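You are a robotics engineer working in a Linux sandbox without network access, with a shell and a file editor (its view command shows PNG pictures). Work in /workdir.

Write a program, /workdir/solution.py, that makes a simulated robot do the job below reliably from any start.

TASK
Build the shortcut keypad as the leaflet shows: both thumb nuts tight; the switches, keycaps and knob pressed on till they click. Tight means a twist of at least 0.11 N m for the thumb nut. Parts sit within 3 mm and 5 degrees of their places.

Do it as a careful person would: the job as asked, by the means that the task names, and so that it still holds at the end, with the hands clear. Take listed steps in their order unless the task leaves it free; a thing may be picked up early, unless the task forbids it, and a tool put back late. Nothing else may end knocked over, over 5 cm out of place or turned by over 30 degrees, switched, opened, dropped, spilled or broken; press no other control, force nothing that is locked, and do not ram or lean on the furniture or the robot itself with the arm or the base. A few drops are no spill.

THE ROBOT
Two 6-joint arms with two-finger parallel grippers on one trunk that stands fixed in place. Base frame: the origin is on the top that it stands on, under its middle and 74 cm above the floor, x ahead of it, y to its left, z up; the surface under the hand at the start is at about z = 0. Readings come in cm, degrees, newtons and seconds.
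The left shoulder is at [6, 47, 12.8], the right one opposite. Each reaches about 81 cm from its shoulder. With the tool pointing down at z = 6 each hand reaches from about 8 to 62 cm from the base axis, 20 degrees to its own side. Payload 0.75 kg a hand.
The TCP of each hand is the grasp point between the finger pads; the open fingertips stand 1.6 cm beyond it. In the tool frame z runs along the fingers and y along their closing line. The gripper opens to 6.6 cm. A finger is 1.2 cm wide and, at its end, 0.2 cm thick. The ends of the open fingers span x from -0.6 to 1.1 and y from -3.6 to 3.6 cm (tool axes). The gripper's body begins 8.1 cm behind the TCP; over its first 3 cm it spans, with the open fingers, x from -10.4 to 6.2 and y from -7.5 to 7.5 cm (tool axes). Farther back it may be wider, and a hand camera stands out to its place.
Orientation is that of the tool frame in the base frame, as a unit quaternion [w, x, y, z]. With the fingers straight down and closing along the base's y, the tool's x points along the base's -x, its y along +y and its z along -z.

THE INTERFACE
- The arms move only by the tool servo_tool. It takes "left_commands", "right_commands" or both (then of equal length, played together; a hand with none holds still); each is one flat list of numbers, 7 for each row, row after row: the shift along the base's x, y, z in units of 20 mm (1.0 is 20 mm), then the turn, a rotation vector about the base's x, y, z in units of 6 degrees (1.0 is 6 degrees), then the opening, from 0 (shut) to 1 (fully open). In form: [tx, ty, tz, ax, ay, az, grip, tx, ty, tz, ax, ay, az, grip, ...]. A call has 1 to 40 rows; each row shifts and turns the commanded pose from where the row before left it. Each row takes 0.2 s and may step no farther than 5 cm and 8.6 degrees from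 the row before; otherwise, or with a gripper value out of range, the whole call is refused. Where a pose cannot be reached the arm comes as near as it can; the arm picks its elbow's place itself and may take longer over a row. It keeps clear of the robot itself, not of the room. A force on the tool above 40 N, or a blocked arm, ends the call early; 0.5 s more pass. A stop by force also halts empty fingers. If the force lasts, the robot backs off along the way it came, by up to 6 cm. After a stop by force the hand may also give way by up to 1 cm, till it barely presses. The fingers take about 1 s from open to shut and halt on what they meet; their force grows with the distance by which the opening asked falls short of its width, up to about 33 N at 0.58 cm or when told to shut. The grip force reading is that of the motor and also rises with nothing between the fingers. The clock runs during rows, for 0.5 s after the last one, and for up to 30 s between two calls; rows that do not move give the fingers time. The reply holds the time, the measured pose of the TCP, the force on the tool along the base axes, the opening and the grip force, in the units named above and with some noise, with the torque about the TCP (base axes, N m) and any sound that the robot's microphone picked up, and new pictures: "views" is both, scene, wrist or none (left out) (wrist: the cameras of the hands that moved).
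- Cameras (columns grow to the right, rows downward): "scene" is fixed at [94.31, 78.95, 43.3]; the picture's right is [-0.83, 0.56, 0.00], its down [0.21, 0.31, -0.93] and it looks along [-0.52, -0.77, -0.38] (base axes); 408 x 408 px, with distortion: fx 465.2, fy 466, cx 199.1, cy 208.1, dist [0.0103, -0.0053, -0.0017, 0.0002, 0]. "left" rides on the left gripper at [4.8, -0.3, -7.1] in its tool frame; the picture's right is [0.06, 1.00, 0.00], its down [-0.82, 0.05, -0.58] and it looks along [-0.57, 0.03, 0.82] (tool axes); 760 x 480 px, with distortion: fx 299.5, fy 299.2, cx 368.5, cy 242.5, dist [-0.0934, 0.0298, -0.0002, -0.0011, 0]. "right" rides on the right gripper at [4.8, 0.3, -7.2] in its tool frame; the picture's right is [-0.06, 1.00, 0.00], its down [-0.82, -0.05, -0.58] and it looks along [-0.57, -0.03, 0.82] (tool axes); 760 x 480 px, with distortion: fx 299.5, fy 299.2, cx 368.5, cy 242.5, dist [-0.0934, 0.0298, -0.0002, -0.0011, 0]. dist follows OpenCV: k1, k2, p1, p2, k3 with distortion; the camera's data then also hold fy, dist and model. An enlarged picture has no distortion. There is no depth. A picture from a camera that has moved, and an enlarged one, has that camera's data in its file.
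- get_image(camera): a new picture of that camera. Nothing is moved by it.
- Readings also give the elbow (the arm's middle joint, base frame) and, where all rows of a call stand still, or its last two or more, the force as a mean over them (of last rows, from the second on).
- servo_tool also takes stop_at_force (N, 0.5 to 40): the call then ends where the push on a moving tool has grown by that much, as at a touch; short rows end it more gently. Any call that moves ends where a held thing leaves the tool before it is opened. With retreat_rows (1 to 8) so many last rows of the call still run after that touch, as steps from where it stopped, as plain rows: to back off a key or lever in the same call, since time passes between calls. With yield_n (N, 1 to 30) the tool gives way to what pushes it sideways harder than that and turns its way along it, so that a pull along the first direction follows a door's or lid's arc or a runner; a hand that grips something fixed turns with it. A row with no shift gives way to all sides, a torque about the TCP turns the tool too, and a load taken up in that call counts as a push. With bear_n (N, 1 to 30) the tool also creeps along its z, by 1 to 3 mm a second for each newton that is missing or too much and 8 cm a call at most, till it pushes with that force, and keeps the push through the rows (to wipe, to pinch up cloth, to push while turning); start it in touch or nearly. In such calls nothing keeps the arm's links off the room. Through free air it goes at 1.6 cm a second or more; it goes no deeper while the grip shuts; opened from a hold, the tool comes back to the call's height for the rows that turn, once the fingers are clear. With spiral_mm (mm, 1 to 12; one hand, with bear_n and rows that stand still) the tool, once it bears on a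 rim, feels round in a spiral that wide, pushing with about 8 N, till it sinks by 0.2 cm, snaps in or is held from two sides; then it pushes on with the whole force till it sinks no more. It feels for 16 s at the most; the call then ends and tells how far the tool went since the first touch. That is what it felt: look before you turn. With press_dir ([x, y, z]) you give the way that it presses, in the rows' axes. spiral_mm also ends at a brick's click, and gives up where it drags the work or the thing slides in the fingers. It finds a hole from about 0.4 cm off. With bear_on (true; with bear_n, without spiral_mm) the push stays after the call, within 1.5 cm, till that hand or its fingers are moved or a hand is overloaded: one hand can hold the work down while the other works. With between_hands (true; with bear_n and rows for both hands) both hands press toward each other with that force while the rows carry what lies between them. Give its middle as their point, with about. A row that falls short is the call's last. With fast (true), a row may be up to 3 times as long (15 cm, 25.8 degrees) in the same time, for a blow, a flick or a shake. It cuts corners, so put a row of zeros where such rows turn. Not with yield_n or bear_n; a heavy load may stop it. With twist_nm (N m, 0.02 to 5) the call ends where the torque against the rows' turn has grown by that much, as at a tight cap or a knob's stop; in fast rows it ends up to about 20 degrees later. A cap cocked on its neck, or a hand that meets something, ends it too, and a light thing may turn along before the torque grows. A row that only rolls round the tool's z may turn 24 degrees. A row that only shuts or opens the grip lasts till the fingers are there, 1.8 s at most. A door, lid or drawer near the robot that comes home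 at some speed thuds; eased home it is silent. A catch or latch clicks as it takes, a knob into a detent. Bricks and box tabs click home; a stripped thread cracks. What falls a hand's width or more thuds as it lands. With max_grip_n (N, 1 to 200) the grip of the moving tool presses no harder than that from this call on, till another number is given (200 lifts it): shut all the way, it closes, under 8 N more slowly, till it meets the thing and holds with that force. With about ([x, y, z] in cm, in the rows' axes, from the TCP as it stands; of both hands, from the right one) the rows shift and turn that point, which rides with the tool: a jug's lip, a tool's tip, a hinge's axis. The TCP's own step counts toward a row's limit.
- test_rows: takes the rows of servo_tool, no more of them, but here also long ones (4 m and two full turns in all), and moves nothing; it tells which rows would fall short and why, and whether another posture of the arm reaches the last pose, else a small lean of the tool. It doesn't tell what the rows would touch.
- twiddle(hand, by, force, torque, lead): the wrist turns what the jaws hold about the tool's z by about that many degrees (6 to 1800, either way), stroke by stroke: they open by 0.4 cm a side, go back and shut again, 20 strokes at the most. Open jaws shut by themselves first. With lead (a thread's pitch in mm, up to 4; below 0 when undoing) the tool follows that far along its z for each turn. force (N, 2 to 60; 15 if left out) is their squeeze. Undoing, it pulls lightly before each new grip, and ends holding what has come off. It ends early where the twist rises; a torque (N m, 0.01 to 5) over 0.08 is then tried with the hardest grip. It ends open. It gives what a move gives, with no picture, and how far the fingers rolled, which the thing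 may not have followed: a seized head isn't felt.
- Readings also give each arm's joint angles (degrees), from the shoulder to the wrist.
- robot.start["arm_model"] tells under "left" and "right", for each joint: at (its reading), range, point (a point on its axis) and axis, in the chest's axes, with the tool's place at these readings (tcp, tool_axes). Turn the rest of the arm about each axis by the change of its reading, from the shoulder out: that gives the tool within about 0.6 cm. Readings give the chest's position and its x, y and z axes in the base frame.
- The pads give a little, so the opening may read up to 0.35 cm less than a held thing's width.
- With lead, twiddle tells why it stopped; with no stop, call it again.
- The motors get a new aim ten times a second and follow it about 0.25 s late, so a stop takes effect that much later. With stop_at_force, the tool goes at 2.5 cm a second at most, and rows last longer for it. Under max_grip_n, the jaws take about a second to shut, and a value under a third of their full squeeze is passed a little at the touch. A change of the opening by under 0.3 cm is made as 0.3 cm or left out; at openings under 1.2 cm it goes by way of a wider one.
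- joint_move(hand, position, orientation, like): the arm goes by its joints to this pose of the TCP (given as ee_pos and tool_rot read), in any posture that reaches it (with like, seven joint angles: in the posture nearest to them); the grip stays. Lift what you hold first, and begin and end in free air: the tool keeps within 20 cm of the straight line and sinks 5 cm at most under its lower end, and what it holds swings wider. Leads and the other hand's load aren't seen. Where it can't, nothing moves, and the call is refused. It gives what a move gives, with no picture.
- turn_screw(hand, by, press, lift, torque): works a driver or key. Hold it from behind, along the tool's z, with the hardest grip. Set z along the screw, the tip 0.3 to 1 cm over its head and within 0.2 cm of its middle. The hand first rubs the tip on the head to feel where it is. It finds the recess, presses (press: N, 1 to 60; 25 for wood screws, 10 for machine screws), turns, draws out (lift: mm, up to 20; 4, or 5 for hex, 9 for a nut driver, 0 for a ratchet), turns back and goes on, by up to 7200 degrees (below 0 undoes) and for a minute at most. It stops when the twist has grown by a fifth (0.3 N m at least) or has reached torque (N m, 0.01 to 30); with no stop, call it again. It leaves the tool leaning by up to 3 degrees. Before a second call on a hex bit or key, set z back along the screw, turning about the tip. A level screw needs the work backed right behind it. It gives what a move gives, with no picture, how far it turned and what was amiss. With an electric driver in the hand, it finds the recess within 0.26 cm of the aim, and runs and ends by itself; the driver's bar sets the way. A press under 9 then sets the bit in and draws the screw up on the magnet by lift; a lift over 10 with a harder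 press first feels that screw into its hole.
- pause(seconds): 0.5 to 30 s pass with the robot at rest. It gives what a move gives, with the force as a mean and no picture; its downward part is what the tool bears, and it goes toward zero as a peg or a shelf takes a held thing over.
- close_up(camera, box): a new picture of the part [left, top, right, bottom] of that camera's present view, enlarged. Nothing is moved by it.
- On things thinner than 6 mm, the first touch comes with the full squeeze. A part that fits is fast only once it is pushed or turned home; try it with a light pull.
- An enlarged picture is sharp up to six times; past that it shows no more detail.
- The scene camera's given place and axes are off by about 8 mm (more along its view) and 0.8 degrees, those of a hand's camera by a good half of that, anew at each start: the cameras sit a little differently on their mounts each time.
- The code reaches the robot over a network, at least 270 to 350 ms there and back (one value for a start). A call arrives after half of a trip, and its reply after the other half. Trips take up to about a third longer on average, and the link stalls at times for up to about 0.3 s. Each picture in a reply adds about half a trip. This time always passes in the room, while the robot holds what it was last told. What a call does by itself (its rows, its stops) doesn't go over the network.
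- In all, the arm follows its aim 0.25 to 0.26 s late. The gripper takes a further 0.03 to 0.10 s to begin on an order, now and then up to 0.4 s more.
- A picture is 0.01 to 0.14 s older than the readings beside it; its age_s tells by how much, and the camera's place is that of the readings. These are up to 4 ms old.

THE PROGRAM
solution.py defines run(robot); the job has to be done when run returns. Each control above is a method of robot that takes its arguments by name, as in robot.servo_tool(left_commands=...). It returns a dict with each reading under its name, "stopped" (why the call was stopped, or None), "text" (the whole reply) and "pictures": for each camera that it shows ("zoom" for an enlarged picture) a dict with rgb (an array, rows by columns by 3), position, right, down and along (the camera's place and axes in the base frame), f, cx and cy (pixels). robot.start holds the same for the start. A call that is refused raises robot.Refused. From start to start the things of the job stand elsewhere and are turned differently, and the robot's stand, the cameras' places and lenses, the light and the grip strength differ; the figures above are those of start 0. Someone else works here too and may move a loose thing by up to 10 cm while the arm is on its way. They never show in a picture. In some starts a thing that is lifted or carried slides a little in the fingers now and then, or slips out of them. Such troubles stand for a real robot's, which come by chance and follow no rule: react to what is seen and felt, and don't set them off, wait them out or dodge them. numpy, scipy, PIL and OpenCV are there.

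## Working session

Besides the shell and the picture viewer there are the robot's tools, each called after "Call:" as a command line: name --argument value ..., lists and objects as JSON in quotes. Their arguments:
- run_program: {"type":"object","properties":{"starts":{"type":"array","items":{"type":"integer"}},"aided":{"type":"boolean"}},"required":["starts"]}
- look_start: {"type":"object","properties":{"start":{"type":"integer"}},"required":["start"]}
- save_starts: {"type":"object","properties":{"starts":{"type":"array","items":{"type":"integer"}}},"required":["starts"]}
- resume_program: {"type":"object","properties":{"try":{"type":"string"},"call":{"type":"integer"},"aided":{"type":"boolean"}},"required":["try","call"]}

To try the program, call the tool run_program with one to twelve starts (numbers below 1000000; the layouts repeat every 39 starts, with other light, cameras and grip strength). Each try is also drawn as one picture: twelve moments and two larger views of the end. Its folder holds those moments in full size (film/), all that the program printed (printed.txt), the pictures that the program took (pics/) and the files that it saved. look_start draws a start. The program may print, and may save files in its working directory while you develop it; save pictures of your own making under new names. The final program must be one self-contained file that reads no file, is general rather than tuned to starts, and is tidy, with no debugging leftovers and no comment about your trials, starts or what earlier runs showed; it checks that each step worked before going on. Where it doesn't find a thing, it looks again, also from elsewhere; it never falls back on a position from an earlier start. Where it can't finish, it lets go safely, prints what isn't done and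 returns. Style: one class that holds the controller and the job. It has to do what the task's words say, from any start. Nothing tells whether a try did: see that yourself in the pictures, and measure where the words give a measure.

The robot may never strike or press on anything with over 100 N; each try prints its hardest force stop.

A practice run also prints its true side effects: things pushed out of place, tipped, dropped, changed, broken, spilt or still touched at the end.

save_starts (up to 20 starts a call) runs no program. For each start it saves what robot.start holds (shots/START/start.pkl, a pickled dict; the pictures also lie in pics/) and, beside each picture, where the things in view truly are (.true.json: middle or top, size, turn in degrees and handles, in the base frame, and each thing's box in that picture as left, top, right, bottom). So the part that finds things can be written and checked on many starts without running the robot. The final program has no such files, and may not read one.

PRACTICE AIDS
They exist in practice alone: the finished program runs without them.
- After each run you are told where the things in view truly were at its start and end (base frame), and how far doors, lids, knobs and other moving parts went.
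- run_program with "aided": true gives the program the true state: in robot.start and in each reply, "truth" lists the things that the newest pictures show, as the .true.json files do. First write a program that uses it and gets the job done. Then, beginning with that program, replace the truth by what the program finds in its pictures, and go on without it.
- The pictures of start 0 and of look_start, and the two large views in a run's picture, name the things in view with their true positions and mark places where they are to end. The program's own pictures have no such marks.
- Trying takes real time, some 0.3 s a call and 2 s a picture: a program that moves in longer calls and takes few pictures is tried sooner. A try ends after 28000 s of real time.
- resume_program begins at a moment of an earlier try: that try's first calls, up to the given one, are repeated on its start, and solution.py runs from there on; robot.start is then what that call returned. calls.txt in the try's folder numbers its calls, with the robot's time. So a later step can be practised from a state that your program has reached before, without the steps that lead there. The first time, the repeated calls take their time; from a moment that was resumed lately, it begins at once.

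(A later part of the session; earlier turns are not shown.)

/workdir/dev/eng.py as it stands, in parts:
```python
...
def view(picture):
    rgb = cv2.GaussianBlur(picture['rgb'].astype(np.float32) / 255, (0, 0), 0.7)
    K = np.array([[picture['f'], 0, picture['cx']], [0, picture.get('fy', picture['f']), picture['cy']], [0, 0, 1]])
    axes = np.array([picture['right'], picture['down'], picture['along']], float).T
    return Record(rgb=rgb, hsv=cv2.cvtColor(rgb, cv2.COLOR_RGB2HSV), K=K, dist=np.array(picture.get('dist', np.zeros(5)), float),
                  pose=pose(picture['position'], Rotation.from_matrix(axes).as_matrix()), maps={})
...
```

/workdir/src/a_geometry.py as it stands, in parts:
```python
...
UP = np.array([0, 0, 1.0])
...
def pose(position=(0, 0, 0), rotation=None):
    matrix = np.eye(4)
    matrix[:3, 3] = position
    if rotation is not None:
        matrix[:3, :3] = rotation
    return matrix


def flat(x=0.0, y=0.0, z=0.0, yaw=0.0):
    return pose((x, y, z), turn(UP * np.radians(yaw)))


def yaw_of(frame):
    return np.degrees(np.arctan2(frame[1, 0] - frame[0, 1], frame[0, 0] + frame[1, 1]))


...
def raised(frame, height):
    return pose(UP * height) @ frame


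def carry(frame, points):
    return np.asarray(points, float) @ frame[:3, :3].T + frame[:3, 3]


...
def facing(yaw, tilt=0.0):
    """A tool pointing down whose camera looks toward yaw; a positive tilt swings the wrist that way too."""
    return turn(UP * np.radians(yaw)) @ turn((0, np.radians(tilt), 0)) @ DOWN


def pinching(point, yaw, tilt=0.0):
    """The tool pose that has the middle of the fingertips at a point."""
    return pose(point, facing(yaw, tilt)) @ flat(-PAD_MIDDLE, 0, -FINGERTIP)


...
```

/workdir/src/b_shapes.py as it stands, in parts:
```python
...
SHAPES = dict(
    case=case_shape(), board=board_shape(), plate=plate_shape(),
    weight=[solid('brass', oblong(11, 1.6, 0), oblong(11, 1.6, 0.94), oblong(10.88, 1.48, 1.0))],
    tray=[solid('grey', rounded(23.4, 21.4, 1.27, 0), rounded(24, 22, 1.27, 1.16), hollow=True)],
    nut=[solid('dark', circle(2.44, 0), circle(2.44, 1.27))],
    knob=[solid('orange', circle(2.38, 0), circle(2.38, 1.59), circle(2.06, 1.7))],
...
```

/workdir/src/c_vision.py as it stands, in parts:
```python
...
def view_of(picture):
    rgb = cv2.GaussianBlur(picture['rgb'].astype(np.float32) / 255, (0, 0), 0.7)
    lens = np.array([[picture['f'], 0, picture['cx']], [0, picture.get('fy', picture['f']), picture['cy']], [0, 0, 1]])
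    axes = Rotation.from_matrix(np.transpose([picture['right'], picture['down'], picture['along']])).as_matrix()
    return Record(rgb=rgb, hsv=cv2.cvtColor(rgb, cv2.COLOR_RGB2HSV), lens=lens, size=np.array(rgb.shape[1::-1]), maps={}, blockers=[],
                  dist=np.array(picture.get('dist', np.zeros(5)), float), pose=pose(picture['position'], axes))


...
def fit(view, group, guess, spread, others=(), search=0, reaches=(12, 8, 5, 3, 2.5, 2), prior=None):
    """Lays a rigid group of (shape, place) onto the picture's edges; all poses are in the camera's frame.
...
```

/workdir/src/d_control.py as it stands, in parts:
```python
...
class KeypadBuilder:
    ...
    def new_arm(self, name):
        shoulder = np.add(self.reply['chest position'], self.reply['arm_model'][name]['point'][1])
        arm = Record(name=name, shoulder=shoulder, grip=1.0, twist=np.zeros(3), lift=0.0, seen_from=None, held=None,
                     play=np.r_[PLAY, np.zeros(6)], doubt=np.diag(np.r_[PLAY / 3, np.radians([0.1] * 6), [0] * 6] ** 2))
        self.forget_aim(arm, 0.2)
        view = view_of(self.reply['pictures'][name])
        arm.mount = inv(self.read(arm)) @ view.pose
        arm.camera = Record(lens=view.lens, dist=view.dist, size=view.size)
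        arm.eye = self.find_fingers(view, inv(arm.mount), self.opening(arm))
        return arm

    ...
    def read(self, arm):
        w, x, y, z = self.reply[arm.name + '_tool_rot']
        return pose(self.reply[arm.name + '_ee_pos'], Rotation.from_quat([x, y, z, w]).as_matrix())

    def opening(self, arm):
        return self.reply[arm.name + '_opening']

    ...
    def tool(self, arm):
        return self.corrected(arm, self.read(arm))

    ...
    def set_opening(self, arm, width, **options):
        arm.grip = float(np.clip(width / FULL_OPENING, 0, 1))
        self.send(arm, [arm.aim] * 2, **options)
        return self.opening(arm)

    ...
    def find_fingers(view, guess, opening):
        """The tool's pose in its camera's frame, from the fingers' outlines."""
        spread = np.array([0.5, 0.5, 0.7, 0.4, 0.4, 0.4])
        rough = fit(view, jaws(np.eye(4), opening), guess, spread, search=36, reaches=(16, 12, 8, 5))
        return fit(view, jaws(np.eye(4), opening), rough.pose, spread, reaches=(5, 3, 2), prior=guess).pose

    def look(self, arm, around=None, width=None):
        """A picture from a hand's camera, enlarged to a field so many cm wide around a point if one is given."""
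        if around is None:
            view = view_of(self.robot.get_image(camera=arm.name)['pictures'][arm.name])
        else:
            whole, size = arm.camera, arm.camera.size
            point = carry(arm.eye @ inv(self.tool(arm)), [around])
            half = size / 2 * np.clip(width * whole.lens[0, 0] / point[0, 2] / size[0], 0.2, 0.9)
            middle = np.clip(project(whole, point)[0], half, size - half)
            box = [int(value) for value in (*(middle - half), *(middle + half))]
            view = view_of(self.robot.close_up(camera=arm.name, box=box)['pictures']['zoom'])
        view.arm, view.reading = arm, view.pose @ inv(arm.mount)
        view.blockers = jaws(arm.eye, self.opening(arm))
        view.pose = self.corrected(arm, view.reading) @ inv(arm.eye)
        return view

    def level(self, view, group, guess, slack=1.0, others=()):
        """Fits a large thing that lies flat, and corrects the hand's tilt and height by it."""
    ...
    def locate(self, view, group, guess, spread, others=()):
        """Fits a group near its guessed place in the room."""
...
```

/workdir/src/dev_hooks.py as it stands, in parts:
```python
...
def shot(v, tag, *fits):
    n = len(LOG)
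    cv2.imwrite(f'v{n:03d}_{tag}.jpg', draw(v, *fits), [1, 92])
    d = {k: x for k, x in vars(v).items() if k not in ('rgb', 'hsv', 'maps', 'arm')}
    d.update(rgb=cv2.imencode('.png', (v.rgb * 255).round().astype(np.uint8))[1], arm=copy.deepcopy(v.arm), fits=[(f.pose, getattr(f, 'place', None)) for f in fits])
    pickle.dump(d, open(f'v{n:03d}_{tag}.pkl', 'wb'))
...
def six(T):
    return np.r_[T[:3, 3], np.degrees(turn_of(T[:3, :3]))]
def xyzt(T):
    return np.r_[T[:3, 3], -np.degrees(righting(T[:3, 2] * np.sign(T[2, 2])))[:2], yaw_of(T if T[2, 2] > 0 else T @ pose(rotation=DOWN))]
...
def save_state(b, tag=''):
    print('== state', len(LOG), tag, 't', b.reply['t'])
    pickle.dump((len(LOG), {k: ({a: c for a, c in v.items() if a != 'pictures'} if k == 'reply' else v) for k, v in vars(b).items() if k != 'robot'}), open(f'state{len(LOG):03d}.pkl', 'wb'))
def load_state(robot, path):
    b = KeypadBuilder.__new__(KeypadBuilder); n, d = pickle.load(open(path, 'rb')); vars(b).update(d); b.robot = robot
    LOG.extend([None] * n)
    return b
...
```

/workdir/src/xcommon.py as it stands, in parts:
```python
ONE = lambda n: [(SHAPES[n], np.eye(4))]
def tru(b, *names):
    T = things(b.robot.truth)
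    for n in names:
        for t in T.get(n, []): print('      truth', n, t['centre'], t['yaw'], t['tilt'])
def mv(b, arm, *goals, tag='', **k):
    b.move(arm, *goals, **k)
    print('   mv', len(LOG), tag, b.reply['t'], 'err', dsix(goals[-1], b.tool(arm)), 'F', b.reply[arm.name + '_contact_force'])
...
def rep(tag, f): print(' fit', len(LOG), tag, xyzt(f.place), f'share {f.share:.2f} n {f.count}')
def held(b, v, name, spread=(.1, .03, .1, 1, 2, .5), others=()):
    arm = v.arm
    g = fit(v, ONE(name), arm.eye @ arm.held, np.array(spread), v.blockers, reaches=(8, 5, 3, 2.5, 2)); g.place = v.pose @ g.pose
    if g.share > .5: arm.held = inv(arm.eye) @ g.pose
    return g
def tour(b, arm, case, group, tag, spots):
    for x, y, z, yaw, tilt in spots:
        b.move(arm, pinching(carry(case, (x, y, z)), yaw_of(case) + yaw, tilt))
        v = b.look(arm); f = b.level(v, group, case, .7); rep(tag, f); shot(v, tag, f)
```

```bash
cd /workdir; cat src/dev_hooks.py src/xcommon.py src/x3.py; cat dev/mk.sh dev/lib.py dev/grid.py; cat dev/plan1.py
```

```text
# ================= development only
import pickle, time, os, copy, traceback
np.set_printoptions(precision=2, suppress=True, linewidth=220)
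LOG = []
STATES = {}
VIEWS = []
def draw(v, *fits, scale=1):
    im = cv2.resize((v.rgb[..., ::-1] * 255).astype(np.uint8), None, fx=scale, fy=scale, interpolation=cv2.INTER_CUBIC)
    for f in fits:
        s = f.samples
        if s is None: continue
        for p, g in zip(s.at, s.good):
            cv2.circle(im, tuple((((p + .5) * scale - .5) * 16).round().astype(int)), 14, (0, 255, 255) if g else (0, 0, 255), -1, cv2.LINE_AA, 4)
    return im
def shot(v, tag, *fits):
    n = len(LOG)
    cv2.imwrite(f'v{n:03d}_{tag}.jpg', draw(v, *fits), [1, 92])
    d = {k: x for k, x in vars(v).items() if k not in ('rgb', 'hsv', 'maps', 'arm')}
    d.update(rgb=cv2.imencode('.png', (v.rgb * 255).round().astype(np.uint8))[1], arm=copy.deepcopy(v.arm), fits=[(f.pose, getattr(f, 'place', None)) for f in fits])
    pickle.dump(d, open(f'v{n:03d}_{tag}.pkl', 'wb'))
def load_view(path):
    d = pickle.load(open(path, 'rb')); v = Record(**d); v.rgb = cv2.imdecode(d['rgb'], 1).astype(np.float32) / 255
    v.hsv = cv2.cvtColor(v.rgb, cv2.COLOR_RGB2HSV); v.maps = {}
    return v
def six(T):
    return np.r_[T[:3, 3], np.degrees(turn_of(T[:3, :3]))]
def xyzt(T):
    return np.r_[T[:3, 3], -np.degrees(righting(T[:3, 2] * np.sign(T[2, 2])))[:2], yaw_of(T if T[2, 2] > 0 else T @ pose(rotation=DOWN))]
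def dsix(A, B):
    return np.r_[B[:3, 3] - A[:3, 3], np.degrees(turn_of(B[:3, :3] @ A[:3, :3].T))]
class Spy:
    def __init__(s, robot): s.r = robot; s.start = robot.start; s.Refused = robot.Refused; s.truth = robot.start.get('truth')
    def __getattr__(s, name):
        def f(**k):
            r = getattr(s.r, name)(**k)
            LOG.append((name, k, {a: b for a, b in r.items() if a != 'pictures'}))
            if r.get('truth') and r.get('pictures'): s.truth = r['truth']
            if name not in ('get_image', 'close_up'):
                extra = {a: b for a, b in r.items() if not a.startswith(('left_', 'right_', 'chest')) and a not in ('t', 'text', 'pictures', 'truth', 'stopped', 'stops so far') and 'mean force' not in a and 'joints allow' not in a}
                if extra or r['stopped']: print('   !', len(LOG), name, r['t'], r['stopped'], extra)
            return r
        return f
def things(truth):
    T = {}
    for t in (truth['things'] if isinstance(truth, dict) else truth): T.setdefault(t['name'], []).append(t)
    return T
def save_state(b, tag=''):
    print('== state', len(LOG), tag, 't', b.reply['t'])
    pickle.dump((len(LOG), {k: ({a: c for a, c in v.items() if a != 'pictures'} if k == 'reply' else v) for k, v in vars(b).items() if k != 'robot'}), open(f'state{len(LOG):03d}.pkl', 'wb'))
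def load_state(robot, path):
    b = KeypadBuilder.__new__(KeypadBuilder); n, d = pickle.load(open(path, 'rb')); vars(b).update(d); b.robot = robot
    LOG.extend([None] * n)
    return b
def run(robot):
    try: experiment(Spy(robot))
    except Exception: traceback.print_exc(file=__import__('sys').stdout)
    pickle.dump(LOG, open('log.pkl', 'wb'))
ONE = lambda n: [(SHAPES[n], np.eye(4))]
def tru(b, *names):
    T = things(b.robot.truth)
    for n in names:
        for t in T.get(n, []): print('      truth', n, t['centre'], t['yaw'], t['tilt'])
def mv(b, arm, *goals, tag='', **k):
    b.move(arm, *goals, **k)
    print('   mv', len(LOG), tag, b.reply['t'], 'err', dsix(goals[-1], b.tool(arm)), 'F', b.reply[arm.name + '_contact_force'])
def st(b, arm, goal, tol=.05, tries=8, **kk):
    n = len(LOG); errs = []; m = b.move
    def spy(*a, **k):
        r = m(*a, **k); errs.append(dsix(goal, b.tool(arm))[[0, 1, 2, 5]] * [10, 10, 10, 1]); return r
    b.move = spy; ok = b.settle(arm, goal, tol, tries, **kk); del b.move
    print('   st', len(LOG), ok, b.reply['t'], ' '.join('(%.1f %.1f %.1f %.1f)' % tuple(e) for e in errs), dsix(goal, b.tool(arm))[3:])
def rep(tag, f): print(' fit', len(LOG), tag, xyzt(f.place), f'share {f.share:.2f} n {f.count}')
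def held(b, v, name, spread=(.1, .03, .1, 1, 2, .5), others=()):
    arm = v.arm
    g = fit(v, ONE(name), arm.eye @ arm.held, np.array(spread), v.blockers, reaches=(8, 5, 3, 2.5, 2)); g.place = v.pose @ g.pose
    if g.share > .5: arm.held = inv(arm.eye) @ g.pose
    return g
def tour(b, arm, case, group, tag, spots):
    for x, y, z, yaw, tilt in spots:
        b.move(arm, pinching(carry(case, (x, y, z)), yaw_of(case) + yaw, tilt))
        v = b.look(arm); f = b.level(v, group, case, .7); rep(tag, f); shot(v, tag, f)
def experiment(robot):
    b = KeypadBuilder(robot); arm = b.right
    case = flat(43.8, -1.9, 0, 89); tray = flat(45.88, -27.9, 0, 90)
    parts = dict(weight=flat(52.7, -28, .45, 90), board=flat(46.7, -27.9, 1.32, 90), plate=flat(39.5, -27.9, 1.2, 90))
    s = b.tool(arm); TILT = 15
    mv(b, arm, pose(s[:3, 3] + (8, -5, 0), s[:3, :3]), pinching((44, -22, 14), -90, TILT))
    v = b.look(arm); f = b.level(v, ONE('tray'), tray); rep('tray', f); shot(v, 'tray', f)
    inside = []
    for name, grip_z, width, seat, true_name in (('weight', .45, 1.6, .5, 'brass weight'), ('board', -.4, 4.26, 1.53, 'keypad board'), ('plate', -.25, 5.4, 1.7, 'switch plate')):
        place = parts[name]; others = [(SHAPES[n], p) for n, p in parts.items() if n != name]
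        arm.grip = min(1, (width + 1.3) / 6.6)
        for h in (6, 2.5):
            mv(b, arm, pinching(place[:3, 3] + UP * (grip_z + h), yaw_of(place) + 180, TILT))
            v = b.look(arm); f = b.level(v, ONE(name), place, .6, others) if name != 'weight' else b.locate(v, ONE(name), place, np.array([.6, .6, .2, .5, .5, 3]), others)
            rep(name, f); shot(v, name, f); place = flat(*f.place[:2, 3], place[2, 3], yaw_of(f.place))
        goal = pinching(place[:3, 3] + UP * grip_z, yaw_of(place) + 180, TILT)
        st(b, arm, raised(goal, 1.4), .15); st(b, arm, goal, .12)
        v = b.look(arm); f = b.locate(v, ONE(name), place, np.array([.3, .3, .2, 1, 1, 2]), others); rep(name, f); shot(v, name + '_at', f)
        print('open', b.set_opening(arm, 0), b.reply['right_finger_force'])
        arm.held = inv(b.tool(arm)) @ f.place
        mv(b, arm, raised(goal, 5)); del parts[name]
        v = b.look(arm); f = held(b, v, name, (.3, .3, .3, 3, 3, 2)); rep('held', f); shot(v, name + '_held', f); tru(b, true_name)
        hover = 1.3 if name == 'weight' else 3.6
        mv(b, arm, case @ flat(-3, -4.5, 7) @ inv(arm.held))
        seen = []
        for side, h in ((-5, 5.5), (5, 5.5)):
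            mv(b, arm, case @ flat(0, side, h) @ inv(arm.held))
            v = b.look(arm); g = held(b, v, name)
            f = b.level(v, ONE('case') + inside, case, .7, [(SHAPES[name], g.place)])
            rep('held', g); rep('case', f); shot(v, name + '_case', f, g)
            case = flat(*f.place[:2, 3], 0, yaw_of(f.place)); seen.append(np.r_[case[:2, 3], 0, yaw_of(case)])
        case = flat(*np.mean(seen, 0)); tru(b, true_name, 'keypad case')
        save_state(b, name + ' sighted')
        mv(b, arm, raised(case, 5.5) @ inv(arm.held))
        st(b, arm, raised(case, hover + .7) @ inv(arm.held), .2, height=.4)
        if name == 'weight':
            v = b.look(arm); g = held(b, v, name); f = b.level(v, ONE('case'), case, .3, [(SHAPES[name], g.place)]); g.place = v.pose @ g.pose
            shot(v, 'weight_near', f, g); rep('held', g); rep('case', f); case = flat(*f.place[:2, 3], 0, yaw_of(f.place))
        st(b, arm, raised(case, hover) @ inv(arm.held), .045 if name == 'weight' else .08, 25, span=5.5 if name == 'weight' else 8.6)
        v = b.look(arm); g = held(b, v, name); rep('held', g); shot(v, name + '_over', g); tru(b, true_name, 'keypad case')
        for h in np.linspace(hover, seat, 4)[1:] if name != 'weight' else []:
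            mv(b, arm, raised(case, h) @ inv(arm.held), pace=1, touching=True)
        v = b.look(arm); g = held(b, v, name); rep('held', g); shot(v, name + '_down', g); tru(b, true_name, 'keypad case')
        print('open', b.set_opening(arm, min(6.6, width + 1)))
        mv(b, arm, raised(b.tool(arm), 6))
        inside = [(SHAPES[name], flat(z=seat))]
        v = b.look(arm); g = b.locate(v, ONE(name), raised(case, seat), np.array([.2, .2, .2, 2, 2, 2]), [(SHAPES['case'], case)]); f = b.locate(v, ONE('case'), case, np.array([.2, .2, .1, .5, .5, 1]), [(SHAPES[name], g.place)])
        rep('put', g); rep('case', f); shot(v, name + '_put', f, g); tru(b, true_name, 'keypad case')
        tour(b, arm, case, ONE('case') + inside, name + '_tour', [(-3, -4, 5, 180, 15), (0, 4, 5, 180, 20), (-5, 0, 5, 180, 5)])
        save_state(b, name + ' put'); print(np.degrees(arm.play))
#!/bin/bash
# usage: mk.sh exp.py  -> solution.py with dev hooks
cd /workdir/src; cat [a-z]_*.py dev_hooks.py xcommon.py "$@" > ../solution.py; python3 -m py_compile ../solution.py && wc -l ../solution.py
import glob
exec(''.join(open(f).read() for f in sorted(glob.glob('/workdir/src/[a-z]_*.py')))+open('/workdir/src/dev_hooks.py').read())
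import sys,cv2,numpy as np,glob
# usage: grid.py cols scale files...
cols=int(sys.argv[1]); sc=float(sys.argv[2]); fs=sys.argv[3:]
ims=[cv2.imread(f) for f in fs]
ims=[cv2.resize(i,None,fx=sc,fy=sc,interpolation=cv2.INTER_AREA if sc<1 else cv2.INTER_CUBIC) for i in ims]
H=max(i.shape[0] for i in ims);W=max(i.shape[1] for i in ims)
M=np.zeros((H*((len(ims)+cols-1)//cols),W*cols,3),np.uint8)
for k,i in enumerate(ims):
    cv2.putText(i,fs[k].split('/')[-1][:-4],(4,14),0,0.5,(255,255,0),1)
    M[k//cols*H:k//cols*H+i.shape[0],k%cols*W:k%cols*W+i.shape[1]]=i
cv2.imwrite('/workdir/dev/m.png',M)
from lay2 import *
SH={'left':np.array([6,47,12.8]),'right':np.array([6,-47,12.8])}
def spheres(h,P,yaw,tilt,spin=False):
    # P (N,3), yaw, tilt (N) degrees
    a,t=np.radians(yaw),np.radians(tilt)
    f=np.c_[np.cos(a),np.sin(a),0*a];up=np.array([0,0,1.])
    Z=-np.cos(t)[:,None]*up-np.sin(t)[:,None]*f; X=-np.cos(t)[:,None]*f+np.sin(t)[:,None]*up; Y=np.cross(Z,X)
    W=P-19.97*Z;w=W-SH[h];r=np.hypot(w[:,0],w[:,1]);d=np.linalg.norm(w,axis=1);u=np.c_[w[:,:2]/r[:,None],0*r]
    L=np.hypot(5.955,30);off=np.arctan2(5.955,30);b=np.arccos(np.clip((d*d-L*L-900)/(60*L),-1,1))
    q=np.arctan2(r,w[:,2])-np.arctan2(30*np.sin(b),L+30*np.cos(b))
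    dirn=lambda q:np.sin(q)[:,None]*u+np.cos(q)[:,None]*up
    E=SH[h]+L*dirn(q);C=SH[h]+30*dirn(q-off)
    S=[(SH[h]+k*(C-SH[h]),3) for k in np.linspace(.4,1,8)]+[(E,5)]+[(E+k*(W-E),3.3) for k in np.linspace(.1,1,10)]+[(W,4)]
    if spin: S+=[(P-10*Z+8*(np.cos(k)*X+np.sin(k)*Y),3) for k in np.arange(12)*np.pi/6]
    else: S+=[(P-10*Z+x*X+y*Y,rr) for x,y,rr in((-8,0,3.2),(0,5.5,2.5),(0,-5.5,2.5),(4.5,0,2.8))]
    return S,d
def leafdist(Q,lf):
    q=np.c_[(Q[:,:2]-lf[:2])@R2(lf[2]),Q[:,2]]+[0,9.65,0]
    e=np.array([0,13.5,26.5]);n=np.linalg.norm(e);e/=n
    c=np.clip(q@e,0,n)[:,None]*e;c[:,0]=np.clip(q[:,0],-21,21)
    return np.linalg.norm(q-c,axis=1)
def clear(h,P,yaw,tilt,lf,spin=False):
    S,d=spheres(h,P,yaw,tilt,spin)
    return np.min([leafdist(Q,lf)-r for Q,r in S],0),59.3-d
def boxdist(Q,c,l,w):
    q=np.abs((Q-c[:2])@R2(c[2]))-(l/2,w/2)
    return np.linalg.norm(np.maximum(q,0),axis=-1)+np.minimum(q.max(-1),0)
G=np.array(np.meshgrid(np.arange(20,58.),np.arange(-20,48.),np.arange(0,180,10.))).reshape(3,-1).T
def along(G,x,y=0,z=2):
    a=np.radians(G[:,2]);return np.c_[G[:,0]+x*np.cos(a)-y*np.sin(a),G[:,1]+x*np.sin(a)+y*np.cos(a),0*a+z]
def margins(L):
    foot=np.min([boxdist(along(G,x,y)[:,:2],L[n],l,w) for x in np.linspace(-10.2,10.2,7) for y in(-3.2,3.2) for n,l,w in(('A',24,22),('B',24,22),('leaf',42,19.3))],0)
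    g=G[foot>0];M={'foot':foot[foot>0]};z=0*g[:,0]
    for h in('left','right'):
        for x in(-8.6,8.6): M[h,x]=np.minimum(*clear(h,along(g,x,.5,2.8),z,z,L['leaf'],True))
    M['R']=np.max([np.minimum(*clear('right',along(g,0,0,1.5),g[:,2]+180,z+t,L['leaf'])) for t in(0,10,20,25)],0)
    M['keys']=np.max([np.min([np.minimum(*clear('left',along(g,x,0,2.5),g[:,2]+k,z+t,L['leaf'])) for x in(-5.4,5)],0) for t in(0,10,20) for k in (0,90,180,270)],0)
    return g,M
if __name__=='__main__':
  ims=[]
  for s in range(40):
    L=layout(s);g,M=margins(L);im=drawlay(L,s);out=[]
    for name,m,c in(('single',np.min([M['foot'],M['left',-8.6],M['left',8.6],M['R'],M['keys']],0),(0,0,255)),
                 ('bothnuts',np.min([M['foot'],M['right',-8.6],M['left',8.6],M['R'],M['keys']],0),(255,0,0)),
                 ('Lonly',np.min([M['foot'],M['left',-8.6],M['left',8.6],M['keys']],0),(0,160,255))):
        k=np.argmax(np.minimum(m,2.5)-.003*np.hypot(*(g[:,:2]-L['case'][:2]).T));out.append(f'{name} {m[k]:.1f} {g[k]}');cv2.polylines(im,[px(box(g[k],20.4,5.4))],True,c)
    print(s,*out,sep='  ');ims.append(im)
  cv2.imwrite('m.png',np.vstack([np.hstack(ims[i:i+5]) for i in range(0,40,5)]))
```

View /workdir/start0/pics/000_scene.png

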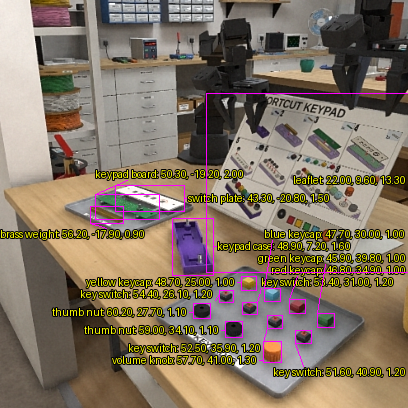

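```bash
cd /workdir/dev; cat > t11.py <<'E'
from lib import *
L=pickle.load(open('../runs/005_start1/log.pkl','rb'))
print(type(L),len(L)); 
for e in L[:3]:
    print(type(e), list(e.keys()) if isinstance(e,dict) else [type(x) for x in e])
for s in (0,1,2,3):
    st=pickle.load(open(f'../shots/{s}/start.pkl','rb'))
    for h in('left','right'):
        w,x,y,z=st[h+'_tool_rot'];T=pose(st[h+'_ee_pos'],Rotation.from_quat([x,y,z,w]).as_matrix())
        p=st['pictures'][h]; v=view_of(p); print(s,h,six(inv(T)@v.pose),p['position'],st[h+'_ee_pos'],p.get('age_s'))
E
python3 t11.py; ls ../runs/013_start1 | head -80
```

```text
<class 'list'> 138
<class 'dict'> ['stopped', 'text', 't', 'left_ee_pos', 'left_tool_rot', 'left_contact_force', 'left_mean force', 'left_moment', 'left_opening', 'left_finger_force', 'left_joint angles', 'left_elbow', 'right_ee_pos', 'right_tool_rot', 'right_contact_force', 'right_mean force', 'right_moment', 'right_opening', 'right_finger_force', 'right_joint angles', 'right_elbow', "right joints allow a turn about the tool's z of", 'chest position', 'chest axes', 'truth', 'hand', 'cmd']
<class 'dict'> ['stopped', 'text', 't', 'left_ee_pos', 'left_tool_rot', 'left_contact_force', 'left_mean force', 'left_moment', 'left_opening', 'left_finger_force', 'left_joint angles', 'left_elbow', 'right_ee_pos', 'right_tool_rot', 'right_contact_force', 'right_mean force', 'right_moment', 'right_opening', 'right_finger_force', 'right_joint angles', 'right_elbow', "right joints allow a turn about the tool's z of", 'chest position', 'chest axes', 'truth', 'hand', 'cmd']
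<class 'dict'> ['stopped', 'text', 't', 'left_ee_pos', 'left_tool_rot', 'left_contact_force', 'left_mean force', 'left_moment', 'left_opening', 'left_finger_force', 'left_joint angles', 'left_elbow', 'right_ee_pos', 'right_tool_rot', 'right_contact_force', 'right_mean force', 'right_moment', 'right_opening', 'right_finger_force', 'right_joint angles', 'right_elbow', "right joints allow a turn about the tool's z of", 'chest position', 'chest axes', 'truth', 'hand', 'cmd', 'tag', 'pic', 'keys']
0 left [  4.7   -0.29  -7.07 -27.98 -26.46  83.75] [24.42 29.75 37.24] [29.08, 30.08, 30.14] 0.018
0 right [  4.75   0.2   -7.05 -26.93 -28.59  90.25] [24.27 -1.68 28.23] [28.98, -1.99, 21.16] 0.045
1 left [  4.79  -0.29  -7.04 -28.14 -26.32  83.57] [28.86 24.71 33.09] [33.59, 25.02, 26.01] 0.035
1 right [  4.71   0.38  -7.07 -26.76 -28.41  90.25] [29.87 -7.36 28.37] [34.54, -7.8, 21.28] 0.028
2 left [  4.81  -0.29  -7.1  -28.09 -26.39  83.6 ] [32.35 19.05 28.47] [37.1, 19.39, 21.33] 0.1
2 right [  4.75   0.35  -7.07 -26.9  -28.52  90.19] [22.6  -9.33 28.43] [27.31, -9.75, 21.34] 0.102
3 left [  4.79  -0.24  -7.03 -28.09 -26.45  83.52] [27.23 72.5  27.16] [31.82, 72.57, 19.99] 0.107
3 right [  4.47   0.31  -6.61 -26.89 -28.49  90.07] [ 22.47 -10.45  27.99] [26.9, -10.83, 21.36] 0.095
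calls.txt
film
film.png
log.pkl
pics
printed.txt
solution.py
state019.pkl
state042.pkl
state061.pkl
state078.pkl
state093.pkl
state110.pkl
v002_tray.jpg
v002_tray.pkl
v004_weight.jpg
v004_weight.pkl
v006_weight.jpg
v006_weight.pkl
v011_weight_at.jpg
v011_weight_at.pkl
v014_weight_held.jpg
v014_weight_held.pkl
v017_weight_case.jpg
v017_weight_case.pkl
v019_weight_case.jpg
v019_weight_case.pkl
v023_weight_near.jpg
v023_weight_near.pkl
v032_weight_over.jpg
v032_weight_over.pkl
v033_weight_down.jpg
v033_weight_down.pkl
v036_weight_put.jpg
v036_weight_put.pkl
v038_weight_tour.jpg
v038_weight_tour.pkl
v040_weight_tour.jpg
v040_weight_tour.pkl
v042_weight_tour.jpg
v042_weight_tour.pkl
v044_board.jpg
v044_board.pkl
v046_board.jpg
v046_board.pkl
v053_board_at.jpg
v053_board_at.pkl
v056_board_held.jpg
v056_board_held.pkl
v059_board_case.jpg
v059_board_case.pkl
v061_board_case.jpg
v061_board_case.pkl
v065_board_over.jpg
v065_board_over.pkl
v069_board_down.jpg
v069_board_down.pkl
v072_board_put.jpg
v072_board_put.pkl
v074_board_tour.jpg
v074_board_tour.pkl
v076_board_tour.jpg
v076_board_tour.pkl
v078_board_tour.jpg
v078_board_tour.pkl
v080_plate.jpg
v080_plate.pkl
v082_plate.jpg
v082_plate.pkl
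v085_plate_at.jpg
v085_plate_at.pkl
v088_plate_held.jpg
v088_plate_held.pkl
v091_plate_case.jpg
v091_plate_case.pkl
v093_plate_case.jpg
v093_plate_case.pkl
v097_plate_over.jpg
v097_plate_over.pkl
v101_plate_down.jpg
```

```bash
cd /workdir/dev; cat > t11.py <<'E'
from lib import *
L=pickle.load(open('../runs/005_start1/log.pkl','rb'))
n=0
for e in L:
    if 'pic' in e:
        h=e['hand'];p=e['pic']
        if 'rgb' not in p: p={**p,'rgb':np.zeros((4,4,3))}
        w,x,y,z=e[h+'_tool_rot'];T=pose(e[h+'_ee_pos'],Rotation.from_quat([x,y,z,w]).as_matrix())
        axes = Rotation.from_matrix(np.transpose([p['right'], p['down'], p['along']])).as_matrix()
        n+=1
        if n%5==0: print(e['tag'],h,six(inv(T)@pose(p['position'],axes)),p.get('age_s'))
print(L[5]['text'])
E
python3 t11.py; cat ../runs/013_start1/printed.txt | cut -c1-200 | tail -45
```

```text
A right [  4.82   0.29  -7.08 -26.86 -28.45  90.16] 0.025
A right [  4.76   0.3   -7.04 -26.76 -28.54  90.1 ] 0.048
back right [  4.79   0.31  -7.1  -26.74 -28.44  90.24] 0.034
back right [  4.81   0.28  -7.08 -26.8  -28.5   90.15] 0.023
A right [  4.74   0.29  -7.06 -26.87 -28.48  90.23] 0.051
case right [  4.75   0.28  -7.05 -26.72 -28.53  90.14] 0.033
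case right [  4.76   0.34  -7.08 -26.89 -28.46  90.24] 0.026
fing right [  4.76   0.36  -7.08 -26.72 -28.46  90.19] 0.053
zoom right [  4.73   0.36  -7.08 -26.76 -28.5   90.23] 0.034
B left [  4.79  -0.29  -7.07 -28.1  -26.26  83.66] 0.048
zoom left [  4.74  -0.26  -7.1  -28.11 -26.35  83.67] 0.055
B left [  4.79  -0.26  -7.08 -28.12 -26.46  83.54] 0.028
zoom left [  4.77  -0.28  -7.08 -28.1  -26.34  83.57] 0.028
case left [  4.77  -0.34  -7.07 -27.99 -26.44  83.56] 0.043
t: 10.5
left_ee_pos: [33.61, 25.0, 26.06]
left_tool_rot: [-0.003, 0.002, 1.0, 0.004]
left_contact_force: [-0.5, 1.3, -1.0]
left_mean force: [-1.05, 0.91, -0.45]
left_moment: [-0.06, -0.01, 0.01]
left_opening: 6.6
left_finger_force: 0.0
left_joint angles: [38.6, -0.6, 0.0, 84.5, -0.1, 96.6, 38.4]
left_elbow: [10.38, 43.49, 42.91]
right_ee_pos: [40.69, -28.19, 14.66]
right_tool_rot: [-0.009, -0.706, 0.708, 0.013]
right_contact_force: [-7.8, -3.0, -2.1]
right_mean force: [-8.66, -3.99, -2.62]
right_moment: [0.11, -0.25, -0.02]
right_opening: 6.6
right_finger_force: 0.0
right_joint angles: [27.9, 9.3, 0.0, 93.9, 1.1, 78.2, -62.1]
right_elbow: [15.5, -42.01, 41.51]
right joints allow a turn about the tool's z of: [230.0, -110.0]
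chest position: [-0.0, 0.02, 12.79]
chest axes: [[1.0, 0.0, 0.0], [0.0, 1.0, 0.0], [0.0, 0.0, 1.0]]
[ 0.17  1.33  0.39  0.08  0.15  0.21  0.13  1.13  0.25 -0.32  0.14  0.19]
   mv 79  148.9 err [ 0.11  0.06  0.51  0.45 -0.76 -0.03] F [-0.5, -0.7, -0.4]
 fit 80 plate [ 39.35 -28.     1.2    0.     0.    91.39] share 1.00 n 267
   mv 81  152.0 err [-0.15 -0.07  0.01 -0.13  0.14  0.  ] F [-1.2, -0.5, -3.2]
 fit 82 plate [ 39.3  -27.96   1.2    0.     0.    91.66] share 0.98 n 293
   st 83 True 154.8 (-1.3 0.3 -0.6 0.1) [-0.47  0.05  0.08]
   st 84 True 156.9 (-0.4 0.4 0.3 0.1) [-0.31 -0.11  0.06]
 fit 85 plate [ 39.3  -27.93   1.2    0.13   0.09  91.77] share 1.00 n 312
open 5.32 26.9
   mv 87  162.0 err [ 0.07  0.01  0.16  0.02 -0.07 -0.18] F [-0.4, -0.1, -1.9]
 fit 88 held [ 39.25 -27.92   6.3    0.54   0.14  91.43] share 0.97 n 289
      truth switch plate [39.4, -27.8, 6.6] 90.0 1
   mv 89  166.5 err [ 0.23 -0.02 -0.19 -0.26  0.06 -0.15] F [-5.0, -3.7, -1.1]
   mv 90  169.0 err [ 0.01 -0.07 -0.8  -0.59  0.79 -0.13] F [8.1, 7.5, 1.4]
 fit 91 held [48.66 -2.35  4.19 -0.77  0.81 89.2 ] share 0.97 n 289
 fit 91 case [43.75 -2.17  0.   -0.   -0.   89.35] share 0.85 n 174
   mv 92  172.6 err [-0.13 -0.1  -0.46 -0.57  0.47 -0.  ] F [1.5, 0.3, -2.1]
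 fit 93 held [38.51 -2.19  5.03 -0.74  0.46 89.47] share 0.96 n 288
 fit 93 case [43.78 -2.07  0.    0.   -0.   89.6 ] share 0.63 n 123
      truth switch plate [38.5, -2.0, 5.4] 88.0 1
      truth keypad case [43.8, -2.0, 1.6] 88.0 0
== state 93 plate sighted t 172.6
   mv 94  176.1 err [-0.15 -0.05  0.37  0.19 -0.14  0.05] F [-2.9, -2.8, -1.4]
   st 95 True 178.4 (0.2 0.0 -0.4 0.1) [-0.05 -0.06  0.06]
   st 96 True 180.5 (0.3 0.0 -0.4 0.2) [-0.14  0.01  0.16]
 fit 97 held [43.72 -2.05  3.58 -0.39  0.22 89.6 ] share 0.98 n 295
      truth switch plate [43.7, -1.9, 3.9] 88.0 0
      truth keypad case [43.8, -2.0, 1.6] 88.0 0
   mv 98  183.2 err [-0.02 -0.02  0.15 -0.12  0.18  0.25] F [11.6, 12.1, -0.9]
   mv 99  185.3 err [ 0.06  0.27  0.75  0.69 -0.28  0.09] F [5.7, 6.1, 15.0]
   mv 100  187.6 err [ 0.16  0.34  1.36  1.26 -0.67 -0.06] F [1.0, 1.9, 15.5]
 fit 101 held [43.82 -1.7   3.11  0.05 -0.45 89.56] share 0.97 n 297
      truth switch plate [43.8, -1.5, 3.5] 88.0 1
      truth keypad case [43.8, -2.0, 1.6] 88.0 0
open 6.42
   mv 103  192.3 err [ 0.04  0.01 -0.4  -0.33 -0.01  0.08] F [10.1, 10.8, 2.3]
 fit 104 put [43.75 -2.1   1.67 -0.33 -0.02 88.9 ] share 0.07 n 17
 fit 104 case [43.77 -2.12  0.    0.    0.   89.48] share 0.00 n 0
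      truth switch plate [44.6, -1.6, 2.9] 91.0 24
      truth keypad case [43.8, -2.0, 1.6] 88.0 0
 fit 106 plate_tour [44.43 -1.84  0.17 -0.08  0.1  92.68] share 0.48 n 111
 fit 108 plate_tour [43.98 -2.08  0.04  0.04  0.06 87.33] share 0.10 n 34
 fit 110 plate_tour [44.48 -1.84 -0.06  1.4   0.06 92.45] share 0.50 n 104
== state 110 plate put t 202.7
[ 0.19  1.32  0.44  0.06  0.2   0.13  0.1   1.41  0.19 -0.42  0.11  0.22]
```

```bash
cd /workdir/src; python3 - <<'E'
s=open('d_control.py').read()
s=s.replace("""        arm.mount = inv(self.read(arm)) @ view.pose
""","")
s=s.replace("self.find_fingers(view, inv(arm.mount), self.opening(arm))","self.find_fingers(view, inv(view.pose) @ self.read(arm), self.opening(arm))")
s=s.replace("view.arm, view.reading = arm, view.pose @ inv(arm.mount)","view.arm, view.reading = arm, self.read(arm)")
open('d_control.py','w').write(s)
E
cat > x7.py <<'E'
def experiment(robot):
    b = load_state(robot, '/workdir/runs/013_start1/state093.pkl'); arm = b.right
    case = flat(43.77, -2.1, 0, 89.5); name = 'plate'; true_name = 'switch plate'
    inside = [(SHAPES['board'], flat(z=1.6))]
    seen = []
    for side, h in ((5, 5.8), (-5, 5.8)):
        mv(b, arm, case @ flat(0, side, h) @ inv(arm.held))
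        v = b.look(arm); g = held(b, v, name, (.2, .03, .3, 1, 3, .5))
        f = b.level(v, ONE('case') + inside, case, .7, [(SHAPES[name], g.place)])
        rep('held', g); rep('case', f); shot(v, name + '_case', f, g)
        case = flat(*f.place[:2, 3], 0, yaw_of(f.place)); seen.append(np.r_[case[:2, 3], 0, yaw_of(case)])
    case = flat(*np.mean(seen, 0))
    mv(b, arm, raised(case, 5.5) @ inv(arm.held))
    st(b, arm, raised(case, 4.2) @ inv(arm.held), .2, height=.4)
    for off in ((0, 0), (.12, 0), (-.12, 0), (0, .12), (0, -.12)):
        aim = case @ flat(*off)
        st(b, arm, raised(aim, 3.6) @ inv(arm.held), .06, 10, span=8.6)
        v = b.look(arm); g = held(b, v, name); rep('held', g); shot(v, name + '_over', g); tru(b, true_name, 'keypad case')
        mv(b, arm, raised(aim, 2.55) @ inv(arm.held), pace=1, touching=True)
        now = b.tool(arm) @ arm.held; print('now', xyzt(now))
        if now[2, 3] < 2.85: break
    mv(b, arm, raised(aim, 1.8) @ inv(arm.held), pace=1, touching=True)
    v = b.look(arm); g = held(b, v, name); rep('held', g); shot(v, name + '_down', g); tru(b, true_name, 'keypad case')
    print('open', b.set_opening(arm, 6.6))
    mv(b, arm, raised(b.tool(arm), 6))
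    inside = [(SHAPES['plate'], flat(z=1.8))]
    tour(b, arm, case, ONE('case') + inside, name + '_tour', [(-3, -4, 6, 180, 15), (0, 4, 6, 180, 20)])
    tru(b, true_name, 'keypad case')
    mv(b, arm, pinching((42, -28, 14), -90, 10))
    save_state(b, 'plate put')
E
cd ..; dev/mk.sh x7.py
```

```text
714 ../solution.py
```

Call:
resume_program --try "013_start1" --call 93 --aided true

```text
start 1: the program ran to its end; ended at 212 s after 20 calls; force stops 0; side effects: none; picture: runs/014_start1/film.png
truly, at the start (base frame, cm): keypad case middle [43.8, -1.9, 1.6], turned 89.0 degrees; brass weight middle [52.7, -28.0, 0.9], turned 90.0 degrees; keypad board middle [46.7, -27.9, 2.0], turned 90.0 degrees; switch plate middle [39.5, -27.9, 1.5], turned 90.0 degrees; thumb nut middle [53.6, 17.3, 1.1], turned 93.0 degrees; thumb nut middle [53.2, 23.8, 1.1], turned 93.0 degrees; key switch middle [47.7, 16.4, 1.2], turned 93.0 degrees; key switch middle [47.4, 21.4, 1.2], turned 93.0 degrees; key switch middle [47.1, 26.4, 1.2], turned 93.0 degrees; key switch middle [46.8, 31.4, 1.2], turned 93.0 degrees; red keycap middle [41.3, 26.1, 1.0], turned 93.0 degrees; yellow keycap middle [41.9, 16.1, 1.0], turned 93.0 degrees; green keycap middle [41.0, 31.0, 1.0], turned 93.0 degrees; blue keycap middle [41.6, 21.1, 1.0], turned 93.0 degrees; volume knob middle [52.8, 30.8, 1.3], turned 93.0 degrees; leaflet middle [16.0, 0.8, 13.3], turned 90.0 degrees
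truly, at the end (base frame, cm): keypad case middle [43.8, -2.0, 1.6], turned 88.0 degrees; brass weight middle [43.7, -2.0, 1.0], turned 88.0 degrees; keypad board middle [43.7, -2.0, 2.3], turned 88.0 degrees; switch plate middle [43.7, -1.9, 2.0], turned 88.0 degrees; thumb nut middle [53.6, 17.3, 1.1], turned 93.0 degrees; thumb nut middle [53.2, 23.8, 1.1], turned 93.0 degrees; key switch middle [47.7, 16.4, 1.2], turned 93.0 degrees; key switch middle [47.4, 21.4, 1.2], turned 93.0 degrees; key switch middle [47.1, 26.4, 1.2], turned 93.0 degrees; key switch middle [46.8, 31.4, 1.2], turned 93.0 degrees; red keycap middle [41.3, 26.1, 1.0], turned 93.0 degrees; yellow keycap middle [41.9, 16.1, 1.0], turned 93.0 degrees; green keycap middle [41.0, 31.0, 1.0], turned 93.0 degrees; blue keycap middle [41.6, 21.1, 1.0], turned 93.0 degrees; volume knob middle [52.8, 30.8, 1.3], turned 93.0 degrees; keypad board tray middle [45.9, -27.9, 0.7], turned 90.0 degrees
   mv 94  175.2 err [-0.01 -0.12 -0.22 -0.45  0.15 -0.03] F [8.2, 9.0, 0.1]
 fit 95 held [38.75 -2.19  5.59 -0.37  0.02 89.47] share 0.97 n 291
 fit 95 case [43.89 -2.09  0.    0.   -0.   89.69] share 0.88 n 136
   mv 96  178.8 err [ 0.09 -0.05  0.98  0.51 -0.72  0.11] F [-7.3, -7.3, -1.9]
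 fit 97 held [49.   -2.15  6.77  0.42 -0.47 89.78] share 0.97 n 290
 fit 97 case [43.82 -2.12  0.   -0.   -0.   89.14] share 0.98 n 158
   mv 98  182.2 err [ 0.    0.04 -0.65 -0.31  0.23  0.03] F [2.1, 2.7, -1.9]
   st 99 True 184.3 (-1.1 -1.1 -3.9 0.1) [-0.63  0.55  0.08]
   st 102 True 190.8 (0.8 0.8 3.4 0.0) (-0.3 0.5 2.6 0.2) (-0.1 0.2 0.2 -0.2) [ 0.01  0.09 -0.16]
 fit 103 held [43.85 -2.08  3.63  0.04  0.09 89.28] share 0.99 n 297
      truth switch plate [43.8, -1.8, 4.0] 88.0 0
      truth keypad case [43.8, -2.0, 1.6] 88.0 0
   mv 104  193.7 err [-0.04 -0.09 -0.05 -0.11  0.21  0.13] F [1.2, -0.2, 2.6]
now [43.81 -2.2   2.5  -0.11  0.21 89.54]
   mv 105  195.8 err [ 0.   -0.1   0.01 -0.2   0.14  0.04] F [1.9, -0.6, 4.5]
 fit 106 held [43.86 -2.22  1.81 -0.06 -0.03 89.44] share 0.96 n 288
      truth switch plate [43.7, -1.9, 2.1] 88.0 0
      truth keypad case [43.8, -2.0, 1.6] 88.0 0
open 6.6
   mv 108  200.6 err [ 0.07  0.13  0.07  0.   -0.18  0.14] F [7.4, 7.4, 2.0]
 fit 110 plate_tour [43.75 -2.22  0.    0.    0.   89.36] share 0.92 n 311
 fit 112 plate_tour [43.73 -2.07 -0.    0.    0.   89.72] share 0.95 n 240
      truth switch plate [43.7, -1.9, 2.0] 88.0 0
      truth keypad case [43.8, -2.0, 1.6] 88.0 0
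   mv 113  211.6 err [ 0.08  0.11  0.68  0.4  -0.64  0.05] F [3.8, 1.9, 1.9]
== state 113 plate put t 211.6
```

```bash
cd /workdir; cd src; cat > x8.py <<'E'
def experiment(robot):
    b = load_state(robot, '/workdir/runs/014_start1/state113.pkl'); arm = b.left
    case = flat(43.75, -2.1, 0, 89.5); stack = ONE('case') + [(SHAPES['plate'], flat(z=1.8))]
    s = b.tool(arm)
    mv(b, arm, pose(s[:3, 3] + (8, 0, 0), s[:3, :3]), pinching((44, 15, 12), 90, 15))
    v = b.look(arm); f = b.level(v, ONE('tray'), flat(47.9, 23.9, 0, 93), 1.5); rep('tray', f); shot(v, 'tray', f)
    for h in (8, 4):
        mv(b, arm, pinching(carry(case, (2.5, 0, h)), yaw_of(case), 18))
        v = b.look(arm); f = b.level(v, stack, case, 1.); rep('case', f); shot(v, 'case', f); case = flat(*f.place[:2, 3], 0, yaw_of(f.place))
    goal = pinching(carry(case, (2.6, 0, .6)), yaw_of(case), 18)
    st(b, arm, raised(goal, 2.4), .15); st(b, arm, goal, .15)
    print('open', b.set_opening(arm, 0)); arm.held = inv(b.tool(arm)) @ case
    mv(b, arm, raised(goal, 4)); tru(b, 'keypad case')
    v = b.look(arm); g = fit(v, stack, arm.eye @ arm.held, np.array([.3, .3, .3, 3, 3, 2]), v.blockers, reaches=(12, 8, 5, 3, 2.5, 2)); g.place = v.pose @ g.pose; rep('held', g); shot(v, 'held', g)
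    arm.held = inv(arm.eye) @ g.pose; tru(b, 'keypad case', 'switch plate')
    case = flat(27.5, 29, 0, 115)
    mv(b, arm, flat(36, 10, 4, 95) @ inv(arm.held), raised(case, 4) @ inv(arm.held))
    v = b.look(arm); g = fit(v, stack, arm.eye @ arm.held, np.array([.3, .3, .3, 3, 3, 2]), v.blockers, reaches=(12, 8, 5, 3, 2.5, 2)); g.place = v.pose @ g.pose; rep('held', g); shot(v, 'held', g)
    arm.held = inv(arm.eye) @ g.pose; tru(b, 'keypad case', 'switch plate')
    st(b, arm, raised(case, 1) @ inv(arm.held), .3, height=.3)
    mv(b, arm, raised(case, -.15) @ inv(arm.held), pace=1, touching=True)
    print('open', b.set_opening(arm, 6.6))
    mv(b, arm, raised(b.tool(arm), 6))
    mv(b, arm, pinching(carry(case, (-3, 0, 7)), 115, 0))
    v = b.look(arm); f = b.level(v, stack, case, 1.); rep('case', f); shot(v, 'case', f); b.case = case = flat(*f.place[:2, 3], 0, yaw_of(f.place)); tru(b, 'keypad case', 'switch plate')
    save_state(b, 'carried')
    mv(b, arm, pinching((45, 24, 9), 0, 0))
    v = b.look(arm); f = b.level(v, ONE('tray'), flat(47.9, 23.9, 0, 93), 1.5); rep('tray', f); shot(v, 'tray', f)
    nut = flat(53.2, 23.8, .45)
    arm.grip = 3.8 / 6.6
    for h in (6, 3):
        mv(b, arm, pose(nut[:3, 3] + UP * (h + 1.6), facing(0)))
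        v = b.look(arm); f = b.locate(v, ONE('nut'), nut, np.array([.6, .6, .2, .5, .5, .01])); rep('nut', f); shot(v, 'nut', f)
        v = b.look(arm, nut[:3, 3], 7); f = b.locate(v, ONE('nut'), f.place, np.array([.2, .2, .2, .5, .5, .01])); rep('nut', f); shot(v, 'nutzoom', f)
        nut = flat(*f.place[:2, 3], .45)
    goal = pose(nut[:3, 3] + UP * (.3 + 1.6), facing(0))
    st(b, arm, raised(goal, 1.4), .15); st(b, arm, goal, .08)
    print('open', b.set_opening(arm, 0)); arm.held = inv(b.tool(arm)) @ nut
    mv(b, arm, raised(goal, 5))
    v = b.look(arm, (b.tool(arm) @ arm.held)[:3, 3], 7); g = held(b, v, 'nut', (.3, .3, .3, 2, 2, .01)); rep('held', g); shot(v, 'nut_held', g); print(six(arm.held)); tru(b, 'thumb nut')
    save_state(b, 'nut held')
E
cd ..; dev/mk.sh x8.py
```

```text
725 ../solution.py
```

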